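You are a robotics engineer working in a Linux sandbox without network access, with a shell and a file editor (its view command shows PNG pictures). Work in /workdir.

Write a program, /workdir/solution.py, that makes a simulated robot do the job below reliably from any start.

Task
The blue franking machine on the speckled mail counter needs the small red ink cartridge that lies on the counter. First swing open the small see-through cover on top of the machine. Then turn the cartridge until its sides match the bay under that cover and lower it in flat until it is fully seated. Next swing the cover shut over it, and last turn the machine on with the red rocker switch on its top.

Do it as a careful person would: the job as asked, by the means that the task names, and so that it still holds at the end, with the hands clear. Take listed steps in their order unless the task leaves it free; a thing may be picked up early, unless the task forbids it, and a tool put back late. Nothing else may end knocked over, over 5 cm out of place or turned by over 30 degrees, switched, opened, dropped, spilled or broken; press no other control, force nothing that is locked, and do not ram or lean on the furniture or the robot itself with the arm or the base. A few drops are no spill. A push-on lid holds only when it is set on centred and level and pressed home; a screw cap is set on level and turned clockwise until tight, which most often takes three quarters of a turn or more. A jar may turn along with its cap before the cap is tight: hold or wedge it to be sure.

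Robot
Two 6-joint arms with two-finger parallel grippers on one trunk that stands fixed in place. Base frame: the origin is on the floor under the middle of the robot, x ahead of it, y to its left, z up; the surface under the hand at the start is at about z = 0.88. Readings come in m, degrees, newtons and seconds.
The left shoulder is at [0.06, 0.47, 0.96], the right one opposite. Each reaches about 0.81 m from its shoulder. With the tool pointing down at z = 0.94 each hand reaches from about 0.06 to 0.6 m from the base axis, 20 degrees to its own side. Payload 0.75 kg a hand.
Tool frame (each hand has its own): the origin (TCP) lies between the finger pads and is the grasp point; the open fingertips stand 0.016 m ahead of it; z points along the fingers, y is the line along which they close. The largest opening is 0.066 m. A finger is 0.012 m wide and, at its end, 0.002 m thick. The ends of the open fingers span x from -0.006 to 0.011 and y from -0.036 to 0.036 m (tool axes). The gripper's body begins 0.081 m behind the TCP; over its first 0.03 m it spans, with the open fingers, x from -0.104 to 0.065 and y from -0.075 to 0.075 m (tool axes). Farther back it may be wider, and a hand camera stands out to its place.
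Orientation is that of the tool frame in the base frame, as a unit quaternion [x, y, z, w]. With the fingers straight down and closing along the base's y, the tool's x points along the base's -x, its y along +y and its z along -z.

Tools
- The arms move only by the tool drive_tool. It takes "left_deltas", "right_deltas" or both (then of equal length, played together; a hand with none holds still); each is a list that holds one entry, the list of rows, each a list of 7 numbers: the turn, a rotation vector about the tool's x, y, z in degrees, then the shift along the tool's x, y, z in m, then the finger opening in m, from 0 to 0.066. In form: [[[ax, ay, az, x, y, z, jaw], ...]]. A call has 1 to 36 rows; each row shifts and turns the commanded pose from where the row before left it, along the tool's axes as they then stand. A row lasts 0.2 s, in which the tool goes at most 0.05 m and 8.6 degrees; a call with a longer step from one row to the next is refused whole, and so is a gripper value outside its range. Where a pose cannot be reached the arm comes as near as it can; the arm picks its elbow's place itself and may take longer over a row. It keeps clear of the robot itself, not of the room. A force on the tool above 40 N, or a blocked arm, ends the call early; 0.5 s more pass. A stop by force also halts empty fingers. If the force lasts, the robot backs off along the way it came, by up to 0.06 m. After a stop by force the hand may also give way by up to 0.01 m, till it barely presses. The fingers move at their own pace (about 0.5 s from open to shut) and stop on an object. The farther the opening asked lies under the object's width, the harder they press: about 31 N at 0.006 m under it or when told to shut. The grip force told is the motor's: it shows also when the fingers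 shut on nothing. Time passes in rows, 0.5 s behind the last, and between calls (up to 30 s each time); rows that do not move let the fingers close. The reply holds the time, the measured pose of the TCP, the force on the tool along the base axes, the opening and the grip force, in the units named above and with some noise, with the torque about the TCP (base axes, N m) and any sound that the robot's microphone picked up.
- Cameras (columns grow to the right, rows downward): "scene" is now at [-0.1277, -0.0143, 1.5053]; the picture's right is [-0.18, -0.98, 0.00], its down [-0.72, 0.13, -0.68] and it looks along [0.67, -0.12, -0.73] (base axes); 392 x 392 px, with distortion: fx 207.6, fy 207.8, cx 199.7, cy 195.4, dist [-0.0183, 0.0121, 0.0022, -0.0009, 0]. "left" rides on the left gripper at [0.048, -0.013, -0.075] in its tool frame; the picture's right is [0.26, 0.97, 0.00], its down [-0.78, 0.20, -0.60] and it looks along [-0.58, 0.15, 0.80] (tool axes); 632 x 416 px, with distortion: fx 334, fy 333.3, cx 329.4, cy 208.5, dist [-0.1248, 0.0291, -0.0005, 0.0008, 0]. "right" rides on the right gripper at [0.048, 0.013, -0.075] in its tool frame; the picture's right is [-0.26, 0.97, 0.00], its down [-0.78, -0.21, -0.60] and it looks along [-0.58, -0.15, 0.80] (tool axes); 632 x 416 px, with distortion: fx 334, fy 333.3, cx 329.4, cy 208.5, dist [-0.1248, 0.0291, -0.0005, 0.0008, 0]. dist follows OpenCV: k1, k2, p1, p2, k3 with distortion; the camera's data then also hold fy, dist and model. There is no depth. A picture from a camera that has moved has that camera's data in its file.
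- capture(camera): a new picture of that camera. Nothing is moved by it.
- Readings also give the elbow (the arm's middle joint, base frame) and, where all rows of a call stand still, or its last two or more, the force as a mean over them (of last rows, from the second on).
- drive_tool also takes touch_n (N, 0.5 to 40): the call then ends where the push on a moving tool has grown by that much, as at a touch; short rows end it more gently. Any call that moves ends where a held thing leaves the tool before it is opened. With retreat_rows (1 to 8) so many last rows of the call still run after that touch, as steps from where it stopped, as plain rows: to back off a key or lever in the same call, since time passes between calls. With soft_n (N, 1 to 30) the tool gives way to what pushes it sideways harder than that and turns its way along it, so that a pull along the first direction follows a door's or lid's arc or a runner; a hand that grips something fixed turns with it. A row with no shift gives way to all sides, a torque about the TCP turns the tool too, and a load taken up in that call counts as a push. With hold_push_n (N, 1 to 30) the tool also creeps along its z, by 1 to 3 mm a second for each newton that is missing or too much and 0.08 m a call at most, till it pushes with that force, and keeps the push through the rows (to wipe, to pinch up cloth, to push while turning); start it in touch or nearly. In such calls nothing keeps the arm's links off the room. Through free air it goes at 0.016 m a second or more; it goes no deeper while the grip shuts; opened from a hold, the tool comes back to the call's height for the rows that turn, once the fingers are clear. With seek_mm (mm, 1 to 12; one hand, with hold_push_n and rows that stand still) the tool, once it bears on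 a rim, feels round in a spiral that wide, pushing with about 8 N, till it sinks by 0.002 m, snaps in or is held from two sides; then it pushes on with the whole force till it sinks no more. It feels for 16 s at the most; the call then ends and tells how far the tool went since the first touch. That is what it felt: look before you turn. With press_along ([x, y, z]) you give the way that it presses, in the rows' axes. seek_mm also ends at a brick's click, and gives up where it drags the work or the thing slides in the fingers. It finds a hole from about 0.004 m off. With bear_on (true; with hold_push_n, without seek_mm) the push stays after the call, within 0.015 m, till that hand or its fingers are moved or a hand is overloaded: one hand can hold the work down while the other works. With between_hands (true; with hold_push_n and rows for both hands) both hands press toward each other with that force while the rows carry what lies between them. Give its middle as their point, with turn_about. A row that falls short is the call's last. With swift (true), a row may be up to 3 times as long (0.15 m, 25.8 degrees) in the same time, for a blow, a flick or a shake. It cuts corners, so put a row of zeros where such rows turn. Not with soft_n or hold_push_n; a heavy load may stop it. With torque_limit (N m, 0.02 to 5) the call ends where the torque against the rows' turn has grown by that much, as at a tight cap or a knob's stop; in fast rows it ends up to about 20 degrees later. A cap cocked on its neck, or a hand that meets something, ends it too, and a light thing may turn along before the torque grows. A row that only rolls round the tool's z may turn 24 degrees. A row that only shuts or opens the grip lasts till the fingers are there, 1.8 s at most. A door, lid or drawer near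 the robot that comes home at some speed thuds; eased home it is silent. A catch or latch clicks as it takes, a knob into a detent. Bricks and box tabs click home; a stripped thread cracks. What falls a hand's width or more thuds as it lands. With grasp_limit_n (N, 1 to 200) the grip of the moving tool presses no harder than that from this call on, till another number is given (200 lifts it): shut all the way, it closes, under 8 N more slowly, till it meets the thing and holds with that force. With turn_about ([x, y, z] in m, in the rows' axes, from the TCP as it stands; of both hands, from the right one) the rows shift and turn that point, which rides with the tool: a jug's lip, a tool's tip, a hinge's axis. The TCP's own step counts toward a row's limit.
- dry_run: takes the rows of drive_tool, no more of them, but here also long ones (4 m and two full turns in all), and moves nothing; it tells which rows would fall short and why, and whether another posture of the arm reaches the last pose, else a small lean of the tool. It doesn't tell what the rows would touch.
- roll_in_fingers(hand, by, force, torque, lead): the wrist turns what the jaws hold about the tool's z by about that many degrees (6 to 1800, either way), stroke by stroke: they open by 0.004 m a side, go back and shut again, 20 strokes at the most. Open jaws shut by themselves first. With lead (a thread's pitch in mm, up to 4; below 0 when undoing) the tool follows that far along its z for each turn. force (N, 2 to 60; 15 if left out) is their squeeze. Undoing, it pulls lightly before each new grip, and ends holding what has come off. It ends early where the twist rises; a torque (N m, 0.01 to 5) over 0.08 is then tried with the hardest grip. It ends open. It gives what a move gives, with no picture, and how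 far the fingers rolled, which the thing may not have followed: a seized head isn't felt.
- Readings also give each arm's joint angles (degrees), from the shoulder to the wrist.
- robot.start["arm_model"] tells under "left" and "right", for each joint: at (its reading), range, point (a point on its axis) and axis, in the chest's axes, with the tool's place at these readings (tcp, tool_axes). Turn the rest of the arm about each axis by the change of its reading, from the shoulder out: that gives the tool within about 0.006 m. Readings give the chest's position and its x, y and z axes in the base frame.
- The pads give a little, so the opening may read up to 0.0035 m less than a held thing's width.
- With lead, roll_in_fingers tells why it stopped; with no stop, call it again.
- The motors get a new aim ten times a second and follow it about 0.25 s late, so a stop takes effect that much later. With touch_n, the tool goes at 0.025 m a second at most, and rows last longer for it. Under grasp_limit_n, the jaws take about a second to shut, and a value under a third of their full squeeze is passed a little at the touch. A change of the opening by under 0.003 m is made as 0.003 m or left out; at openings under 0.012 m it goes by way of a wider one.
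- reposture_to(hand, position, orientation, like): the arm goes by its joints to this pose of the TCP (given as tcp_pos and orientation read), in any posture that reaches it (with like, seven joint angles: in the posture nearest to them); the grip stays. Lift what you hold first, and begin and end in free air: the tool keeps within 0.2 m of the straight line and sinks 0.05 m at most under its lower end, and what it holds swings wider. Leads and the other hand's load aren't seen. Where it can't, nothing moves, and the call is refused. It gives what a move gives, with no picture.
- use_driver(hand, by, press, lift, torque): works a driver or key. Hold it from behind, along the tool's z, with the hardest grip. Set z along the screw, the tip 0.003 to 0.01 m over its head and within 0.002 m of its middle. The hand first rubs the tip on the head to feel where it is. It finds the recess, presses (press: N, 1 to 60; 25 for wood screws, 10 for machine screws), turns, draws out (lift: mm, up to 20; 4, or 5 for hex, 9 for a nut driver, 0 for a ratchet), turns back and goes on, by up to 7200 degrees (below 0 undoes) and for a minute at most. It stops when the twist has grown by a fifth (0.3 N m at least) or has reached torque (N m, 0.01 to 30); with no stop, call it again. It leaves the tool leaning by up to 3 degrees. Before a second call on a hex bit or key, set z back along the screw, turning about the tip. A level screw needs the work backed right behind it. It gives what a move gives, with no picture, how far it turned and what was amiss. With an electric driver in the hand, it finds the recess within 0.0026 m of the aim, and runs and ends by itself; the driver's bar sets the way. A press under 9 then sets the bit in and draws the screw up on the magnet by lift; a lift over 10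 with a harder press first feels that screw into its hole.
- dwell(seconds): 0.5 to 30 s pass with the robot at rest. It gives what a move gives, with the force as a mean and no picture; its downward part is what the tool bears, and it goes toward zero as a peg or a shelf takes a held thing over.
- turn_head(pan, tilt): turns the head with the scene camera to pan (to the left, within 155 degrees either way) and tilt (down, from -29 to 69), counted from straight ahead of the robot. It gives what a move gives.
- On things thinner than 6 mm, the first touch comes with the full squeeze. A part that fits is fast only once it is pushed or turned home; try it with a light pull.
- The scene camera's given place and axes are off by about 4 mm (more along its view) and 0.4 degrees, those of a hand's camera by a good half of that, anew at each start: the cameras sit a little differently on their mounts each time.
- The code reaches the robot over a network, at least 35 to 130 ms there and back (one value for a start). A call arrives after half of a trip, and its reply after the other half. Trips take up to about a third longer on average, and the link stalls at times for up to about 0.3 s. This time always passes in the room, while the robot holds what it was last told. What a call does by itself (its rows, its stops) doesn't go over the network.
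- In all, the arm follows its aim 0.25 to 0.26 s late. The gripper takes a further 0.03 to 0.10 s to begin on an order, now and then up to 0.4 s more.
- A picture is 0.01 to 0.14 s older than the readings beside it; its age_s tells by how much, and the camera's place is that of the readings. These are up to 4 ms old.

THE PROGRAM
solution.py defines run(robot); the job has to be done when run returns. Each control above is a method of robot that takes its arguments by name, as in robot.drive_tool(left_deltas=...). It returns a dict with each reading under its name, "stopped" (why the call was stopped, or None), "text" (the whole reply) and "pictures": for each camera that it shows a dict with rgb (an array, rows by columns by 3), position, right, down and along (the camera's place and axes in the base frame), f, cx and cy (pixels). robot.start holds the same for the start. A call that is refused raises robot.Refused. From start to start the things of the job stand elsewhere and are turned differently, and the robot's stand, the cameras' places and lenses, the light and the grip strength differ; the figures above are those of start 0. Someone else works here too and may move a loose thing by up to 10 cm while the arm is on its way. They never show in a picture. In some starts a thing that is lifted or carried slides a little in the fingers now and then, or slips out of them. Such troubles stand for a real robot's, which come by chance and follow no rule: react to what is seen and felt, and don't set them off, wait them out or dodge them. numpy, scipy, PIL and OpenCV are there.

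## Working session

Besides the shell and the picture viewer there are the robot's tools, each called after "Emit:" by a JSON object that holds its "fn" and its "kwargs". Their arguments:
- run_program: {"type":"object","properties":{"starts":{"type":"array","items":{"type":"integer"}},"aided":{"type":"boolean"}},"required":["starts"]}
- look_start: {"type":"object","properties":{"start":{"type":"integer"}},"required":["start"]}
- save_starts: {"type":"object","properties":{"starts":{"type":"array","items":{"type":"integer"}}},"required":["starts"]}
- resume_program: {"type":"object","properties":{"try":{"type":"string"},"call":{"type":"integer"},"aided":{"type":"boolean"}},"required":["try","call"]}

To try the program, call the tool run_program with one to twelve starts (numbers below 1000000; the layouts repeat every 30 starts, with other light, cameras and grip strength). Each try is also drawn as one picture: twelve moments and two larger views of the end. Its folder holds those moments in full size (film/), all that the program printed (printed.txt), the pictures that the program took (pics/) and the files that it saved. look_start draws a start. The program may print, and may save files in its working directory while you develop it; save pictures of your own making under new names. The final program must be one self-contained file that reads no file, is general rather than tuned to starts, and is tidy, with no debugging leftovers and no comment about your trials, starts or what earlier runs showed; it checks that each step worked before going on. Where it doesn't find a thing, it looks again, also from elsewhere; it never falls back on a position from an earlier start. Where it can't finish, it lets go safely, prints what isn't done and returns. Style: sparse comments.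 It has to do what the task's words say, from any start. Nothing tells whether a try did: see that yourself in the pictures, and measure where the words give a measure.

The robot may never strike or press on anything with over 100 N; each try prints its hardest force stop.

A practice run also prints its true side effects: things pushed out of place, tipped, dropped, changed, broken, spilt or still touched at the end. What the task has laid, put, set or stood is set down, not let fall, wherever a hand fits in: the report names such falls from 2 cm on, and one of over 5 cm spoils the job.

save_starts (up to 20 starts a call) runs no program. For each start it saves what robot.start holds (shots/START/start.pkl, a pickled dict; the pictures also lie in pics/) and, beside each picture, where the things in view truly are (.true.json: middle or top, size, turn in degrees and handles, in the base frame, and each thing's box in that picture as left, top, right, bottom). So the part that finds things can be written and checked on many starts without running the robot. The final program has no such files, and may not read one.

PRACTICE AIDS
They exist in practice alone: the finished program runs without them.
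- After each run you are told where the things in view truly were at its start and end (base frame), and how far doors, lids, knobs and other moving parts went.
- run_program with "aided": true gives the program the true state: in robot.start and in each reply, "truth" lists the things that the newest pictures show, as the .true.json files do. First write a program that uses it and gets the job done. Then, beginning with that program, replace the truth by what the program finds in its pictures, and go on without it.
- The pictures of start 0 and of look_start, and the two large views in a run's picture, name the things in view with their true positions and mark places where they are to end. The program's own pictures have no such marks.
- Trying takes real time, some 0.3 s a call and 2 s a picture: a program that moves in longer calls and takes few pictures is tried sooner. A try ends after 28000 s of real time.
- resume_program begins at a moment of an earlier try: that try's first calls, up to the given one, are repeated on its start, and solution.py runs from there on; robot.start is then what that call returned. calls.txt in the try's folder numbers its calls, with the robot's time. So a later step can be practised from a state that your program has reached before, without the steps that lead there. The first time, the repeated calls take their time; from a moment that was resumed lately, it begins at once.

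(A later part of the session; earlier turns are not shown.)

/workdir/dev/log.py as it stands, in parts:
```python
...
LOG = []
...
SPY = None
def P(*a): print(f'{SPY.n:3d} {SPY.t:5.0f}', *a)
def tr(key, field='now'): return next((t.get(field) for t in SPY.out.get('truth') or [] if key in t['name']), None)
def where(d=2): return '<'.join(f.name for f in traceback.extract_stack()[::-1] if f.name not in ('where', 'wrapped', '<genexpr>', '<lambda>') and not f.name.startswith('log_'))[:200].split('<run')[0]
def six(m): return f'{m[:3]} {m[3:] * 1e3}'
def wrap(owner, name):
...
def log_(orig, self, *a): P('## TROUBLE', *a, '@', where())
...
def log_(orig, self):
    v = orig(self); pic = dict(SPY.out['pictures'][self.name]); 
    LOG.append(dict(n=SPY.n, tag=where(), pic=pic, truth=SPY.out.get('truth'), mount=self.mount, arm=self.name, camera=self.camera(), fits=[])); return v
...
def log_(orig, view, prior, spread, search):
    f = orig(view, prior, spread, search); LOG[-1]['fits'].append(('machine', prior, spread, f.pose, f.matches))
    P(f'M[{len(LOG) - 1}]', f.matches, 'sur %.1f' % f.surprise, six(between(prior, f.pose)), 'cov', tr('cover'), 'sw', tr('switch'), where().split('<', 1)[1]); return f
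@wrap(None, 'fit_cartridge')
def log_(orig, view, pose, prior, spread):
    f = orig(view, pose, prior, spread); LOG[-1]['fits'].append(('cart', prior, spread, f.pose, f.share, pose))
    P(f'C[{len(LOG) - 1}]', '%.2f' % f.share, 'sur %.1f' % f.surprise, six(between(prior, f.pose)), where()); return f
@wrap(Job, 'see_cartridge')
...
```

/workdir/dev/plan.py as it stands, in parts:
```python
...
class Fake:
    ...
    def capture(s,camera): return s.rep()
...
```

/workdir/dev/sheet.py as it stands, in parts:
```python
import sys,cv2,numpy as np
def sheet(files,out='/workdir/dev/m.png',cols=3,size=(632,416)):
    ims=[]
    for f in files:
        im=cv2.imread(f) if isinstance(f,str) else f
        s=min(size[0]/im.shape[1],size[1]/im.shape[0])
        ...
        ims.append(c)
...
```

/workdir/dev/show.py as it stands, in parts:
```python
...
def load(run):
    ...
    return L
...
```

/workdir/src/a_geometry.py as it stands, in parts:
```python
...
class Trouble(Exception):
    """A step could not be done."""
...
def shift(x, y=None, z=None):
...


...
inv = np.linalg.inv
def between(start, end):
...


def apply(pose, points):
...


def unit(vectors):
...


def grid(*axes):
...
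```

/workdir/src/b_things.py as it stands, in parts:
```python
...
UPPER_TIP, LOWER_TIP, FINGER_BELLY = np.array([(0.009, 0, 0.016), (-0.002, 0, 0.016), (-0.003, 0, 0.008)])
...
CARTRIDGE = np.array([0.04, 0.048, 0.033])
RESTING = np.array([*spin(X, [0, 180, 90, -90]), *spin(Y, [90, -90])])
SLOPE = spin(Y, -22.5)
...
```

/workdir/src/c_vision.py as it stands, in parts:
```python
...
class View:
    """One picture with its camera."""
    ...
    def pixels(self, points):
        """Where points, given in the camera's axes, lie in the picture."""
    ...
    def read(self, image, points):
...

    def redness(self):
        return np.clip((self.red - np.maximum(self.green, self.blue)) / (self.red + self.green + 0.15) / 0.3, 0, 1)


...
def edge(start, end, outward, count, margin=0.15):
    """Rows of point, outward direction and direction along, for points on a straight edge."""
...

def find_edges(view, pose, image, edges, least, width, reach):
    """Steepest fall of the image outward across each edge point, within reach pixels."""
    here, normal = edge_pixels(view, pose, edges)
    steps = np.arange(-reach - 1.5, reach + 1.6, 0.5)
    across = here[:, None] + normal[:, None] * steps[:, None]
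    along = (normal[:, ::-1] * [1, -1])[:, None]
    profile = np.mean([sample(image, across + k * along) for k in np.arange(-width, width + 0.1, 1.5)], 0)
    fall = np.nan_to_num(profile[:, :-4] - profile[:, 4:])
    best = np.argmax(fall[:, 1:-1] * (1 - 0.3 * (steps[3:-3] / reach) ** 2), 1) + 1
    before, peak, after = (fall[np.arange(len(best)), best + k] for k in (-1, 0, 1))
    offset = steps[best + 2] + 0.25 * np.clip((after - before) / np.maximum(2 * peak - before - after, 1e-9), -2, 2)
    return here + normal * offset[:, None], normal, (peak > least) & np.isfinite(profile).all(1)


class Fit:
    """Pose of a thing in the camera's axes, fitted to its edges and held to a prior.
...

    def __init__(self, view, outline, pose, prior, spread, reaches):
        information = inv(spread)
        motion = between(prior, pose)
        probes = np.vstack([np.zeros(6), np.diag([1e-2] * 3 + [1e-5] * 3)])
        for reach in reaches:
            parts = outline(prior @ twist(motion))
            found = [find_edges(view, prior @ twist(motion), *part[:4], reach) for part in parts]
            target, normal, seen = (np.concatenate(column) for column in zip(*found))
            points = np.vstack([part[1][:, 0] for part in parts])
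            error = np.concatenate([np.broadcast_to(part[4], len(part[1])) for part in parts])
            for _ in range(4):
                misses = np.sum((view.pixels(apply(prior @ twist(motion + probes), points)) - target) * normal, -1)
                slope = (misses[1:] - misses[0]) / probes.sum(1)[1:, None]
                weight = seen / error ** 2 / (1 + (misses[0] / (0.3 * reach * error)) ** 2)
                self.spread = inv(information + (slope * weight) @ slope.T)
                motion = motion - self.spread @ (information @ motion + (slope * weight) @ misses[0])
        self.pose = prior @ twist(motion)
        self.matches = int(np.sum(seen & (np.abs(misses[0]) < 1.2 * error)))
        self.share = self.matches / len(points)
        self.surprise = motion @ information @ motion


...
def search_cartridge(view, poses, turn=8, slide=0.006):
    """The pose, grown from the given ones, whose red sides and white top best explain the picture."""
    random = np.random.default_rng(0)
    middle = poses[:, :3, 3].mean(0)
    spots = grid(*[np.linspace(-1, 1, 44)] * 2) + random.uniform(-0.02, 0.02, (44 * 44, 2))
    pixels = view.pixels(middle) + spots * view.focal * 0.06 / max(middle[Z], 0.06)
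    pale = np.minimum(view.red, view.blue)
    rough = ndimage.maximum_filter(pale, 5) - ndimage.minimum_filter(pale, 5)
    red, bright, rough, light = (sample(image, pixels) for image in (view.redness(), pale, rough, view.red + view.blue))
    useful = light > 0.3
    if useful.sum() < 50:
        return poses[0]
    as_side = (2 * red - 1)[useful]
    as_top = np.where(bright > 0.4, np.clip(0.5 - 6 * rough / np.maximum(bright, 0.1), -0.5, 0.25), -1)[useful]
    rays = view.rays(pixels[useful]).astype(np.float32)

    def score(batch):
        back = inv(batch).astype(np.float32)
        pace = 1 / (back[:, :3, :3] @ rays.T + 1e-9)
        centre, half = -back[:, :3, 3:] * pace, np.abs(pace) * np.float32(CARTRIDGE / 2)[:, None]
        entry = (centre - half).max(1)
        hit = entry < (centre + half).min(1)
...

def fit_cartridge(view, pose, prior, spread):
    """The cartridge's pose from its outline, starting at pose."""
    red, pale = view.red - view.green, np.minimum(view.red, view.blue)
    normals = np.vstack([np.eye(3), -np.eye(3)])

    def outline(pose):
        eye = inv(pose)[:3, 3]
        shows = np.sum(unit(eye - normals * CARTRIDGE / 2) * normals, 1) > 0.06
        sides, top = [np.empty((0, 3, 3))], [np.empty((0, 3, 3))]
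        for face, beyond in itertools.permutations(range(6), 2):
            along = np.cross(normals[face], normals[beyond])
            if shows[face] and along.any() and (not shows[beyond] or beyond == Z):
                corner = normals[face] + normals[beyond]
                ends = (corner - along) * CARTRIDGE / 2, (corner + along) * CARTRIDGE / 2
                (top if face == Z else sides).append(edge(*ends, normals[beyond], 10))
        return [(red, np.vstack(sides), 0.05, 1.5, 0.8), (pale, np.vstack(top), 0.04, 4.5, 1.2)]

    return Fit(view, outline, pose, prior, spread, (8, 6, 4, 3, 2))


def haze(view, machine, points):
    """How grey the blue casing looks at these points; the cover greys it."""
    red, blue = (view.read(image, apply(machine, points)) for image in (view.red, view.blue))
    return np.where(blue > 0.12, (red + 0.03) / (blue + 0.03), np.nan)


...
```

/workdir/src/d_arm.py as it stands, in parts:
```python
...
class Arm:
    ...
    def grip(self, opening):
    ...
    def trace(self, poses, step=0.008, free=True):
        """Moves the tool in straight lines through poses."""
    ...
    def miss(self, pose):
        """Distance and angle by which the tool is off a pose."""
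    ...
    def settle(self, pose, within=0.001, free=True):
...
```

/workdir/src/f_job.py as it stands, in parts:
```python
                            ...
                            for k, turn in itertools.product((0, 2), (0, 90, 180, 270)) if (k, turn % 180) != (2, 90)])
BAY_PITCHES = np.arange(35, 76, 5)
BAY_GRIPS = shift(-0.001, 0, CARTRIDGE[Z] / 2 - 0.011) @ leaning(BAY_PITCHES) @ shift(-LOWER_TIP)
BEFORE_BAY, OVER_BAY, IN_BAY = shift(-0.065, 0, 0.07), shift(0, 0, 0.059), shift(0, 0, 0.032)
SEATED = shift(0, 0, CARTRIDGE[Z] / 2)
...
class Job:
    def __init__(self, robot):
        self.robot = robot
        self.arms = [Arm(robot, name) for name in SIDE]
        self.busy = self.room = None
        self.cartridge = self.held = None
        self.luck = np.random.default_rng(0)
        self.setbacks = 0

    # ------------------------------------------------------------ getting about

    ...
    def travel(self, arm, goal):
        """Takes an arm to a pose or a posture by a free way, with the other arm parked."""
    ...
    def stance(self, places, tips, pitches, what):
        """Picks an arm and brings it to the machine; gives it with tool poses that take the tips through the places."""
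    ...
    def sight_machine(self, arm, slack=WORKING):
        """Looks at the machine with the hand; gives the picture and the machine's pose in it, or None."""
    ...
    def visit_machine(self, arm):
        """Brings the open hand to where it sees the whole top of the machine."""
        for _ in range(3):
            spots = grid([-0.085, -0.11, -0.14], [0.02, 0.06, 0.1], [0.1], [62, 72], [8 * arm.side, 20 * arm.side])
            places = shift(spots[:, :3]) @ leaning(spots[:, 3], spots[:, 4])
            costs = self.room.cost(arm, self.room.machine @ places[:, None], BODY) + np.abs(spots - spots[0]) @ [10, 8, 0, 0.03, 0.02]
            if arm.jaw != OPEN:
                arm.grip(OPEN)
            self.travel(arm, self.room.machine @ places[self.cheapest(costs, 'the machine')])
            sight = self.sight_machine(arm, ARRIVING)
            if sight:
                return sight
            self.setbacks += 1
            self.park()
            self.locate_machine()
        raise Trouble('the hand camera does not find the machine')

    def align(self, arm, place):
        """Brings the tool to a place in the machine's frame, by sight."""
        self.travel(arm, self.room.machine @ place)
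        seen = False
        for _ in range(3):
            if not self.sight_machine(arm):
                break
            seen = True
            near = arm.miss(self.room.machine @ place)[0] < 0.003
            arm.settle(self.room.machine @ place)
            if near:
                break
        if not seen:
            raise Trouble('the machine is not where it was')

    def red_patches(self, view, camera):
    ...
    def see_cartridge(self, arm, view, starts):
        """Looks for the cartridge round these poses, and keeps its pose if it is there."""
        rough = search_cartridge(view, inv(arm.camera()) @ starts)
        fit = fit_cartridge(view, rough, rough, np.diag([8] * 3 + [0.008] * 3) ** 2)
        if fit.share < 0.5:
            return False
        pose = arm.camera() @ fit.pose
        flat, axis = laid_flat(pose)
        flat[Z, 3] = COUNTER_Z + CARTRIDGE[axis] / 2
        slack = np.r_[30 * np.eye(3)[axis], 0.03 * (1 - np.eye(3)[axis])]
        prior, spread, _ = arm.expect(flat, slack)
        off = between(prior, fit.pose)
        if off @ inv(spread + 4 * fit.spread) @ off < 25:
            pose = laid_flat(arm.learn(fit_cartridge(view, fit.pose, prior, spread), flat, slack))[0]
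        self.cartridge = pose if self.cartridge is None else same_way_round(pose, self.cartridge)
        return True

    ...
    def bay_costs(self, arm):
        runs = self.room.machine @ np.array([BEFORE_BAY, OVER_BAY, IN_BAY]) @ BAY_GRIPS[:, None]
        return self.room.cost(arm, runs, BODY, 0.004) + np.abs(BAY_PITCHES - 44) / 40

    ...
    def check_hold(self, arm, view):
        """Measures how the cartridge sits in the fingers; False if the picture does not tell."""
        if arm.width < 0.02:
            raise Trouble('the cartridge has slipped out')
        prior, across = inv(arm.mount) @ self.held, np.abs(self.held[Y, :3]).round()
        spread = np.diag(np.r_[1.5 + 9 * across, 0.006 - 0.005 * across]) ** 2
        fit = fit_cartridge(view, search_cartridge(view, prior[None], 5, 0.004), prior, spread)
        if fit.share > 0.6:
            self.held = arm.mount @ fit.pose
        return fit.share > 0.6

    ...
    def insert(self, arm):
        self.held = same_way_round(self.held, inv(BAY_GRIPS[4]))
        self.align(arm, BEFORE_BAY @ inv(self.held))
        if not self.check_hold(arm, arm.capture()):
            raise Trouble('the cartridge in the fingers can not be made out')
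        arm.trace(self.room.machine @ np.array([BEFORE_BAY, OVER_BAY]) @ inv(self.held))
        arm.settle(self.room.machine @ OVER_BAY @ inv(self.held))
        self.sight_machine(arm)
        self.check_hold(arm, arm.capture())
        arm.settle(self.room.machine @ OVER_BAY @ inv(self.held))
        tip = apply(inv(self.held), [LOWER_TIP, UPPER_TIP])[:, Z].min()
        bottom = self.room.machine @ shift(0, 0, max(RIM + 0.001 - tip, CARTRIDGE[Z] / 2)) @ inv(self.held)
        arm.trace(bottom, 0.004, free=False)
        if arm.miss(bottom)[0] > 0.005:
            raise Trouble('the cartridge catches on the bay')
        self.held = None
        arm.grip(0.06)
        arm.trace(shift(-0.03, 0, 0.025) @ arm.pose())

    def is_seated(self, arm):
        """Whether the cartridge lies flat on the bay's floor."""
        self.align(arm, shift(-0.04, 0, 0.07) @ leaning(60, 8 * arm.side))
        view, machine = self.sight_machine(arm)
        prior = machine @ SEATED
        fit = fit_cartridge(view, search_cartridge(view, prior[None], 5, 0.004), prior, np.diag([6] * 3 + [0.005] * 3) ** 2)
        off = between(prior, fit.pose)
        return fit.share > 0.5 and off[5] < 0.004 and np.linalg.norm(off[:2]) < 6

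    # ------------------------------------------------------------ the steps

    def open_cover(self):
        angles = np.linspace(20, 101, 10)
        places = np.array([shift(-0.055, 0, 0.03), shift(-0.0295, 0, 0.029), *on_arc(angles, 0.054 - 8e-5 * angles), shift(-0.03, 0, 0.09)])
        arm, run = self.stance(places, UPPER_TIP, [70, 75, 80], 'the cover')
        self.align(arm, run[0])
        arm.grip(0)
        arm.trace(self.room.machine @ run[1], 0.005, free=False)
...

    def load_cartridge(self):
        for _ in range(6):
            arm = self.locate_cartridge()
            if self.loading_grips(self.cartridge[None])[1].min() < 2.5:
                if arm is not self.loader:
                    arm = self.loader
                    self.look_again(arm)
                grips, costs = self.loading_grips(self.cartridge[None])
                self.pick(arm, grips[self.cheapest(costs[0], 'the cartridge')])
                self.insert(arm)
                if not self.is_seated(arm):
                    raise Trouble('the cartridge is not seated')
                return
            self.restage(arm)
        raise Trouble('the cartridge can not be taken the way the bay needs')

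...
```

View /workdir/dev/m.png

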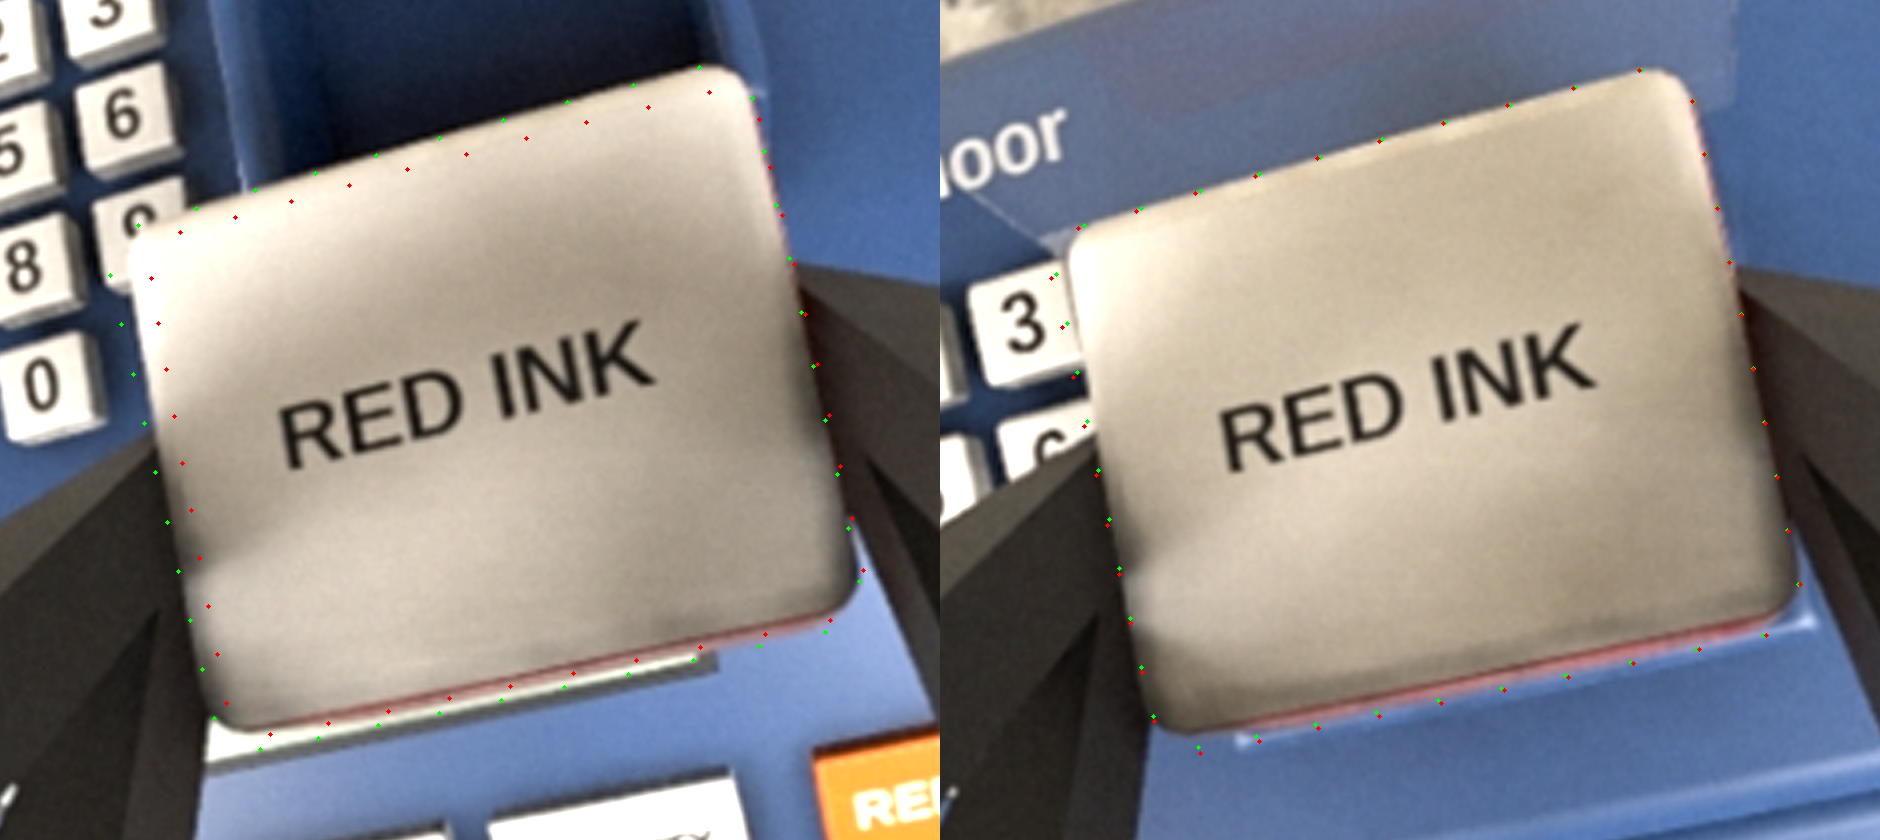

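```bash
cd /workdir; python3 - <<'E'
s=open('src/c_vision.py').read()
s=s.replace('''def find_edges(view, pose, image, edges, least, width, reach):
    """Steepest fall of the image outward across each edge point, within reach pixels."""''','''def find_edges(view, pose, image, edges, least, width, reach, plain):
    """Steepest fall of the image outward across each edge point, within reach pixels; from a plain face, the first."""''')
s=s.replace('''    best = np.argmax(fall[:, 1:-1] * (1 - 0.3 * (steps[3:-3] / reach) ** 2), 1) + 1
''','''    merit = fall * (1 - 0.3 * (steps[2:-2] / reach) ** 2)
    if plain:
        merit[:, 6:] -= np.maximum.accumulate(np.abs(fall), 1)[:, :-6]
    best = np.argmax(merit[:, 1:-1], 1) + 1
''')
s=s.replace("def __init__(self, view, outline, pose, prior, spread, reaches):","def __init__(self, view, outline, pose, prior, spread, reaches, plain=False):")
s=s.replace("*part[:4], reach) for part","*part[:4], reach, plain) for part")
s=s.replace('''    def redness(self):''','''    def whiteness(self):
        colours = self.red, self.green, self.blue
        return 2 * np.min(colours, 0) - np.max(colours, 0)

    def redness(self):''')
old=s[s.index("def fit_cartridge("):s.index("def haze(")]
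new='''def fit_cartridge(view, starts, prior, spread, sunk=False):
    """The cartridge's pose from its outline, the best from several starts; sunk in the bay, only its top shows."""
    red, white = view.red - view.green, view.whiteness()
    normals = np.vstack([np.eye(3), -np.eye(3)])

    def outline(pose):
        shows = np.sum(unit(inv(pose)[:3, 3] - normals * CARTRIDGE / 2) * normals, 1) > np.where(sunk, 1, 0.06)
        shows[Z] |= sunk
        sides, top = [np.empty((0, 3, 3))], [np.empty((0, 3, 3))]
        for face, beyond in itertools.permutations(range(6), 2):
            along = np.cross(normals[face], normals[beyond])
            if shows[face] and along.any() and (not shows[beyond] or beyond == Z):
                corner = (normals[face] + normals[beyond]) * CARTRIDGE / 2 - [0, 0, CAP * (Z in (face, beyond))]
                ends = corner - along * CARTRIDGE / 2, corner + along * CARTRIDGE / 2
                (top if face == Z else sides).append(edge(*ends, normals[beyond], 10))
        return [(red, np.vstack(sides), 0.05, 1.5, 0.8), (white, np.vstack(top), 0.04, 4.5, 1.0)]

    fits = [Fit(view, outline, pose, prior, spread, (8, 6, 4, 3, 2), plain=True) for pose in starts]
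    return max(fits, key=lambda fit: fit.matches - 0.5 * fit.surprise)


'''
s=s.replace(old,new)
s=s.replace('''    pale = np.minimum(view.red, view.blue)
    rough =''','''    pale = view.whiteness()
    rough =''').replace("np.where(bright > 0.4,","np.where(bright > 0.25,")
open('src/c_vision.py','w').write(s)
s=open('src/b_things.py').read()
s=s.replace("RESTING =","CAP = 0.001\nRESTING =")
open('src/b_things.py','w').write(s)
s=open('src/f_job.py').read()
s=s.replace("fit_cartridge(view, rough, rough,","fit_cartridge(view, [rough], rough,").replace("fit_cartridge(view, fit.pose, prior, spread)","fit_cartridge(view, [fit.pose, prior], prior, spread)")
s=s.replace("        fit = fit_cartridge(view, search_cartridge(view, prior[None], 5, 0.004), prior, spread)\n","        fit = fit_cartridge(view, [prior, search_cartridge(view, prior[None], 5, 0.004)], prior, spread)\n")
s=s.replace("np.abs(BAY_PITCHES - 44) / 40","np.maximum(50 - BAY_PITCHES, (BAY_PITCHES - 50) / 4) / 6").replace("BAY_PITCHES = np.arange(35, 76, 5)","BAY_PITCHES = np.arange(45, 76, 2.5)").replace("BAY_GRIPS = shift(-0.001,","BAY_GRIPS = shift(-0.003,")
old=s[s.index("    def is_seated("):s.index("    # ------------------------------------------------------------ the steps")]
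new='''    def look_into_bay(self):
        """The cartridge's pose in the machine's frame if it is in the bay label up, else None."""
        arm, (place,) = self.stance(shift(-0.045, 0, [0.065]), np.zeros(3), [60, 65, 70], 'the bay')
        view, machine = self.align(arm, place)
        prior = machine @ SEATED
        starts = prior @ shift(grid([-0.003, 0.003], [0], [0, 0.008, 0.016]))
        fit = fit_cartridge(view, starts, prior, np.diag([8, 8, 5, 0.004, 0.004, 0.01]) ** 2, sunk=True)
        return inv(machine) @ fit.pose if fit.share > 0.7 else None

    def seat(self):
        """Whether the cartridge lies flat on the bay's floor, after a nudge if it has stuck on the way."""
        for _ in range(3):
            cartridge = self.look_into_bay()
            if cartridge is None:
                return False
            top = apply(cartridge, grid([-0.01, 0, 0.01], [-0.013, 0, 0.013], [CARTRIDGE[Z] / 2]))
            highest = top[np.argmax(top[:, Z])]
            if highest[Z] < CARTRIDGE[Z] + 0.0035:
                return True
            places = shift(highest[X], highest[Y], [highest[Z] + 0.02, CARTRIDGE[Z] - 0.002])
            arm, run = self.stance(places, LOWER_TIP, np.arange(40, 71, 5), 'the bay')
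            arm.grip(0)
            self.travel(arm, self.room.machine @ run[0])
            arm.settle(self.room.machine @ run[0])
            arm.trace(self.room.machine @ run[[1, 0]], 0.004, free=False)
        return False

'''
s=s.replace(old,new)
s=s.replace('''        seen = False
        for _ in range(3):
            if not self.sight_machine(arm):
                break
            seen = True
            near = arm.miss(self.room.machine @ place)[0] < 0.003
            arm.settle(self.room.machine @ place)
            if near:
                break
        if not seen:
            raise Trouble('the machine is not where it was')
''','''        for _ in range(3):
            sight = self.sight_machine(arm)
            if not sight:
                raise Trouble('the machine is not where it was')
            if arm.miss(self.room.machine @ place)[0] < 0.004:
                break
            arm.trace(self.room.machine @ place)
        return sight
''')
s=s.replace('''"""Brings the tool to a place in the machine's frame, by sight."""''','''"""Brings the tool near a place in the machine's frame, by sight; gives the last sight."""''')
s=s.replace('''        self.align(arm, BEFORE_BAY @ inv(self.held))
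        if not self.check_hold(arm, arm.capture()):''','''        self.maybe_in_bay = True
        view, _ = self.align(arm, BEFORE_BAY @ inv(self.held))
        if not self.check_hold(arm, view):''')
s=s.replace('''                if not self.is_seated(arm):''','''                if not self.seat():''')
s=s.replace('''    def load_cartridge(self):
''','''    def load_cartridge(self):
        if self.maybe_in_bay and self.cartridge is None and self.seat():
            return
''')
s=s.replace("        self.setbacks = 0\n","        self.setbacks = 0\n        self.maybe_in_bay = False\n")
open('src/f_job.py','w').write(s)
s=open('dev/log.py').read()
s=s.replace('''def log_(orig, view, pose, prior, spread):
    f = orig(view, pose, prior, spread); LOG[-1]['fits'].append(('cart', prior, spread, f.pose, f.share, pose))''','''def log_(orig, view, starts, prior, spread, **k):
    f = orig(view, starts, prior, spread, **k); LOG[-1]['fits'].append(('cart', prior, spread, f.pose, f.share, starts[-1], starts, k))''')
s=s.replace("def where(d=2): return '<'.join(f.name for f in traceback.extract_stack()[::-1] if f.name not in ('where', 'wrapped', '<genexpr>', '<lambda>') and not f.name.startswith('log_'))[:200].split('<run')[0]","def where(): return '<'.join([f.name for f in traceback.extract_stack()[::-1] if f.name not in ('where', 'wrapped', '<genexpr>', '<lambda>', 'sight_machine', 'see_cartridge') and not f.name.startswith('log_')][:2]).split('<run')[0]")
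s=s.replace("where().split('<', 1)[1]); return f","where()); return f")
s=s.replace("def P(*a): print(f'{SPY.n:3d} {SPY.t:5.0f}', *a)","""def P(*a):
    line = ' '.join(map(str, (f'{SPY.n:3d} {SPY.t:4.0f}',) + a)); open('trace.txt', 'a').write(line + '\\n')
    if '##' in line or '!!' in line: print(line[:170])""")
open('dev/log.py','w').write(s)
E
cat > /tmp/z.py <<'E'
import sys; sys.path.insert(0,'/workdir/dev')
from show import *
np.set_printoptions(precision=1,suppress=True)
L=load(7)
for CAP in (0,0.001,0.002):
  for i in (3,4,7,9,12):
    e=L[i]; v=View(e['pic']); f=e['fits'][-1]; prior,S=f[1],f[2]
    if i==9: prior=L[7]['fits'][-1][1]
    if i==12: ft=fit_cartridge(v,prior @ shift(grid([-0.003, 0.003], [0], [0, 0.008, 0.016])), prior, np.diag([8, 8, 5, 0.004, 0.004, 0.01]) ** 2, sunk=True)
    else: ft=fit_cartridge(v,[prior,search_cartridge(v,prior[None],5,.004)],prior,S)
    d=between(prior,ft.pose); print(CAP,i,'%.2f'%ft.share,d[:3],d[3:]*1e3,np.sqrt(np.diag(ft.spread))*[1,1,1,1e3,1e3,1e3])
E
python3 /tmp/z.py
```

```text
0 3 1.00 [ 1.4 -0.4 -0.3] [-0.7 -1.  -2.5] [0.3 0.4 0.4 0.2 0.3 0.5]
0 4 0.91 [ 0.1 -0.2  0.1] [-0.   0.   3.2] [0.7 0.3 0.4 0.1 0.1 0.4]
0 7 0.97 [-0.5  0.4  0.1] [0.7 0.6 3.5] [1.  1.  0.3 0.3 0.2 0.3]
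0 9 0.95 [-0.4 -8.1  0.1] [2.9 0.3 1.5] [1.  1.7 0.3 0.4 0.2 0.3]
0 12 1.00 [ 0.2  0.6 -1.9] [ 3.1 -0.7 -1. ] [1.2 0.6 0.6 0.6 0.3 0.7]
0.001 3 1.00 [ 1.4 -0.4 -0.3] [-0.7 -1.  -2.5] [0.3 0.4 0.4 0.2 0.3 0.5]
0.001 4 0.91 [ 0.1 -0.2  0.1] [-0.   0.   3.2] [0.7 0.3 0.4 0.1 0.1 0.4]
0.001 7 0.97 [-0.5  0.4  0.1] [0.7 0.6 3.5] [1.  1.  0.3 0.3 0.2 0.3]
0.001 9 0.95 [-0.4 -8.1  0.1] [2.9 0.3 1.5] [1.  1.7 0.3 0.4 0.2 0.3]
0.001 12 1.00 [ 0.2  0.6 -1.9] [ 3.1 -0.7 -1. ] [1.2 0.6 0.6 0.6 0.3 0.7]
0.002 3 1.00 [ 1.4 -0.4 -0.3] [-0.7 -1.  -2.5] [0.3 0.4 0.4 0.2 0.3 0.5]
0.002 4 0.91 [ 0.1 -0.2  0.1] [-0.   0.   3.2] [0.7 0.3 0.4 0.1 0.1 0.4]
0.002 7 0.97 [-0.5  0.4  0.1] [0.7 0.6 3.5] [1.  1.  0.3 0.3 0.2 0.3]
0.002 9 0.95 [-0.4 -8.1  0.1] [2.9 0.3 1.5] [1.  1.7 0.3 0.4 0.2 0.3]
0.002 12 1.00 [ 0.2  0.6 -1.9] [ 3.1 -0.7 -1. ] [1.2 0.6 0.6 0.6 0.3 0.7]
```

```bash
cd /workdir && wc -l src/*.py dev/*.py && cat dev/build.sh && cat src/a_geometry.py src/b_things.py
```

```text
   85 src/a_geometry.py
   65 src/b_things.py
  276 src/c_vision.py
  174 src/d_arm.py
   87 src/e_room.py
  476 src/f_job.py
   30 dev/arm0.py
   50 dev/base0.py
   37 dev/exp1.py
   27 dev/exp2.py
   48 dev/exp3.py
   22 dev/fake.py
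   15 dev/list.py
   90 dev/log.py
   49 dev/plan.py
   14 dev/sheet.py
   26 dev/show.py
   19 dev/t1.py
   35 dev/t2.py
   39 dev/t3.py
   11 dev/t4.py
   23 dev/t5.py
   33 dev/vis0.py
   75 dev/vis1.py
 1806 total
cd /workdir
python3 - "$@" <<'P'
import glob,sys
parts=[open(f).read().strip('\n') for f in sorted(glob.glob('src/*.py'))]
s='\n\n\n'.join(parts)+'\n'
for f in sys.argv[1:]: s+=open(f).read()
open('solution.py','w').write(s)
compile(s,'solution.py','exec')
P
"""Loads the ink cartridge into the franking machine and switches the machine on.

Poses are 4 x 4 matrices (or stacks of them), lengths metres, angles degrees.
The machine's frame sits on the middle of the bay's floor, x away from the robot, z up.
"""
import contextlib
import itertools

import cv2
import numpy as np
from scipy import ndimage
from scipy.spatial.transform import Rotation

X, Y, Z = 0, 1, 2


class Trouble(Exception):
    """A step could not be done."""


# ---------------------------------------------------------------- geometry

def shift(x, y=None, z=None):
    p = np.asarray(x, float) if y is None else np.stack(np.broadcast_arrays(x, y, z), -1)
    pose = np.tile(np.eye(4), p.shape[:-1] + (1, 1))
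    pose[..., :3, 3] = p
    return pose


def spin(axis, degrees):
    angle = np.radians(degrees)
    i, j = (axis + 1) % 3, (axis + 2) % 3
    pose = np.tile(np.eye(4), np.shape(angle) + (1, 1))
    pose[..., i, i] = pose[..., j, j] = np.cos(angle)
    pose[..., j, i] = np.sin(angle)
    pose[..., i, j] = -np.sin(angle)
    return pose


def placed(position, rotation):
    pose = shift(position)
    pose[..., :3, :3] = rotation.as_matrix()
    return pose


def twist(motion):
    """Pose from a rotation vector and a shift."""
    return placed(motion[..., 3:], Rotation.from_rotvec(motion[..., :3], degrees=True))


def untwist(pose):
    return np.concatenate([Rotation.from_matrix(pose[..., :3, :3]).as_rotvec(degrees=True), pose[..., :3, 3]], -1)


inv = np.linalg.inv


def between(start, end):
    return untwist(inv(start) @ end)


def apply(pose, points):
    return np.asarray(points, float) @ np.swapaxes(pose[..., :3, :3], -1, -2) + pose[..., None, :3, 3]


def unit(vectors):
    return vectors / np.linalg.norm(vectors, axis=-1, keepdims=True)


def grid(*axes):
    return np.stack(np.meshgrid(*axes, indexing='ij'), -1).reshape(-1, len(axes)).astype(float)


def laid_flat(pose):
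    """The pose tipped so that its steepest axis stands upright, and which axis that is."""
    axis = np.argmax(np.abs(pose[Z, :3]))
    tip, _ = Rotation.align_vectors([[0, 0, np.sign(pose[Z, axis])]], [pose[:3, axis]])
    return placed(pose[:3, 3], tip * Rotation.from_matrix(pose[:3, :3])), axis


def leaning(pitch, heading=0.0):
    """Tool leaning forward from straight down, its camera on the upper side."""
    return spin(Z, heading) @ spin(Y, 180 - np.asarray(pitch, float)) @ spin(Z, 180)


# ---------------------------------------------------------------- the robot and the things

SIDE = {'right': 1, 'left': -1}
UPPER_ARM, FOREARM, HAND, ELBOW_CRANK = 0.3059, 0.3, 0.1997, 11.31
JOINT_LOW = np.array([-175, -104, 2, -175, -105, -175.0])
JOINT_HIGH = np.array([175, 70, 178, 175, 126, 175.0])
STIFFNESS = np.array([200, 400, 400, 100, 100, 50])
OPEN = 0.066
UPPER_TIP, LOWER_TIP, FINGER_BELLY = np.array([(0.009, 0, 0.016), (-0.002, 0, 0.016), (-0.003, 0, 0.008)])
# (x, z) outlines of the fingertips as the hand camera sees them: the nearer, the farther
FINGER_OUTLINES = (((0.0168, -0.0061), (0.0085, 0.0174), (-0.0023, 0.0178), (-0.0046, -0.009)),
                   ((0.0177, -0.0125), (0.0092, 0.0153), (-0.0011, 0.0153), (-0.0063, -0.0094)))

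COUNTER_Z = 0.88
BAY_FLOOR_Z = COUNTER_Z + 0.139
RIM = 0.036
HINGE = np.array([0.0265, 0, 0.039])
ROCKER = np.array([0.015, 0.13, -0.003])
CARTRIDGE = np.array([0.04, 0.048, 0.033])
CAP = 0.001
RESTING = np.array([*spin(X, [0, 180, 90, -90]), *spin(Y, [90, -90])])
SLOPE = spin(Y, -22.5)
# bright rectangles on the machine: pose, half length, half width
KEYPAD = [(shift(0.0125 + 0.019 * row, 0.078 + 0.02 * column, 0.001), 0.0076, 0.0076)
          for row, column in [*itertools.product((1, 0, -1), repeat=2), (-2, 0)]]
FRONT_KEYS = [(shift(-0.1124, y, -0.024) @ SLOPE, 0.01, 0.019) for y in (0.1, 0.055, 0.01, -0.04)]
DISPLAY = (shift(-0.074, 0.055, -0.0117) @ SLOPE, 0.0122, 0.0627)


def shoulder(side):
    return np.array([0.06, -0.47 * side, 0.96])


def links(side, q):
    """Frames of the elbow, the wrist and the tool."""
    q = np.moveaxis(q, -1, 0)
    elbow = (shift(shoulder(side)) @ spin(Z, side * q[0]) @ spin(Y, q[1] + ELBOW_CRANK)
             @ shift(0, 0, UPPER_ARM) @ spin(Y, q[2] - ELBOW_CRANK))
    wrist = elbow @ shift(0, 0, FOREARM) @ spin(Z, side * q[3])
    return elbow, wrist, wrist @ spin(Y, q[4]) @ spin(Z, side * q[5]) @ shift(0, 0, HAND)


def forward(side, q):
    return links(side, q)[2]


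def inverse(side, pose):
    """Joint angles with the wrist bent downward; NaN where the pose is out of reach."""
    x, y, z = np.moveaxis(pose[..., :3, 3] - HAND * pose[..., :3, Z] - shoulder(side), -1, 0)
    span = np.sqrt(x * x + y * y + z * z)
    waist, tilt = np.degrees(np.arctan2(y, x)), np.degrees(np.arctan2(np.hypot(x, y), z))
    with np.errstate(invalid='ignore'):
        upper = tilt - np.degrees(np.arccos((UPPER_ARM ** 2 + span ** 2 - FOREARM ** 2) / (2 * UPPER_ARM * span)))
        lower = tilt + np.degrees(np.arccos((FOREARM ** 2 + span ** 2 - UPPER_ARM ** 2) / (2 * FOREARM * span)))
    rest = spin(Y, -lower) @ spin(Z, -waist) @ pose
    return np.stack([side * waist, upper - ELBOW_CRANK, lower - upper + ELBOW_CRANK,
                     side * np.degrees(np.arctan2(rest[..., 1, 2], rest[..., 0, 2])),
                     np.degrees(np.arccos(np.clip(rest[..., 2, 2], -1, 1))),
                     side * np.degrees(np.arctan2(rest[..., 2, 1], -rest[..., 2, 0]))], -1)


def camera_mount(side):
    return shift(0.0477, 0.0126 * side, -0.0752) @ spin(Z, -165.16 * side) @ spin(Y, 36.62) @ spin(Z, -90)
```

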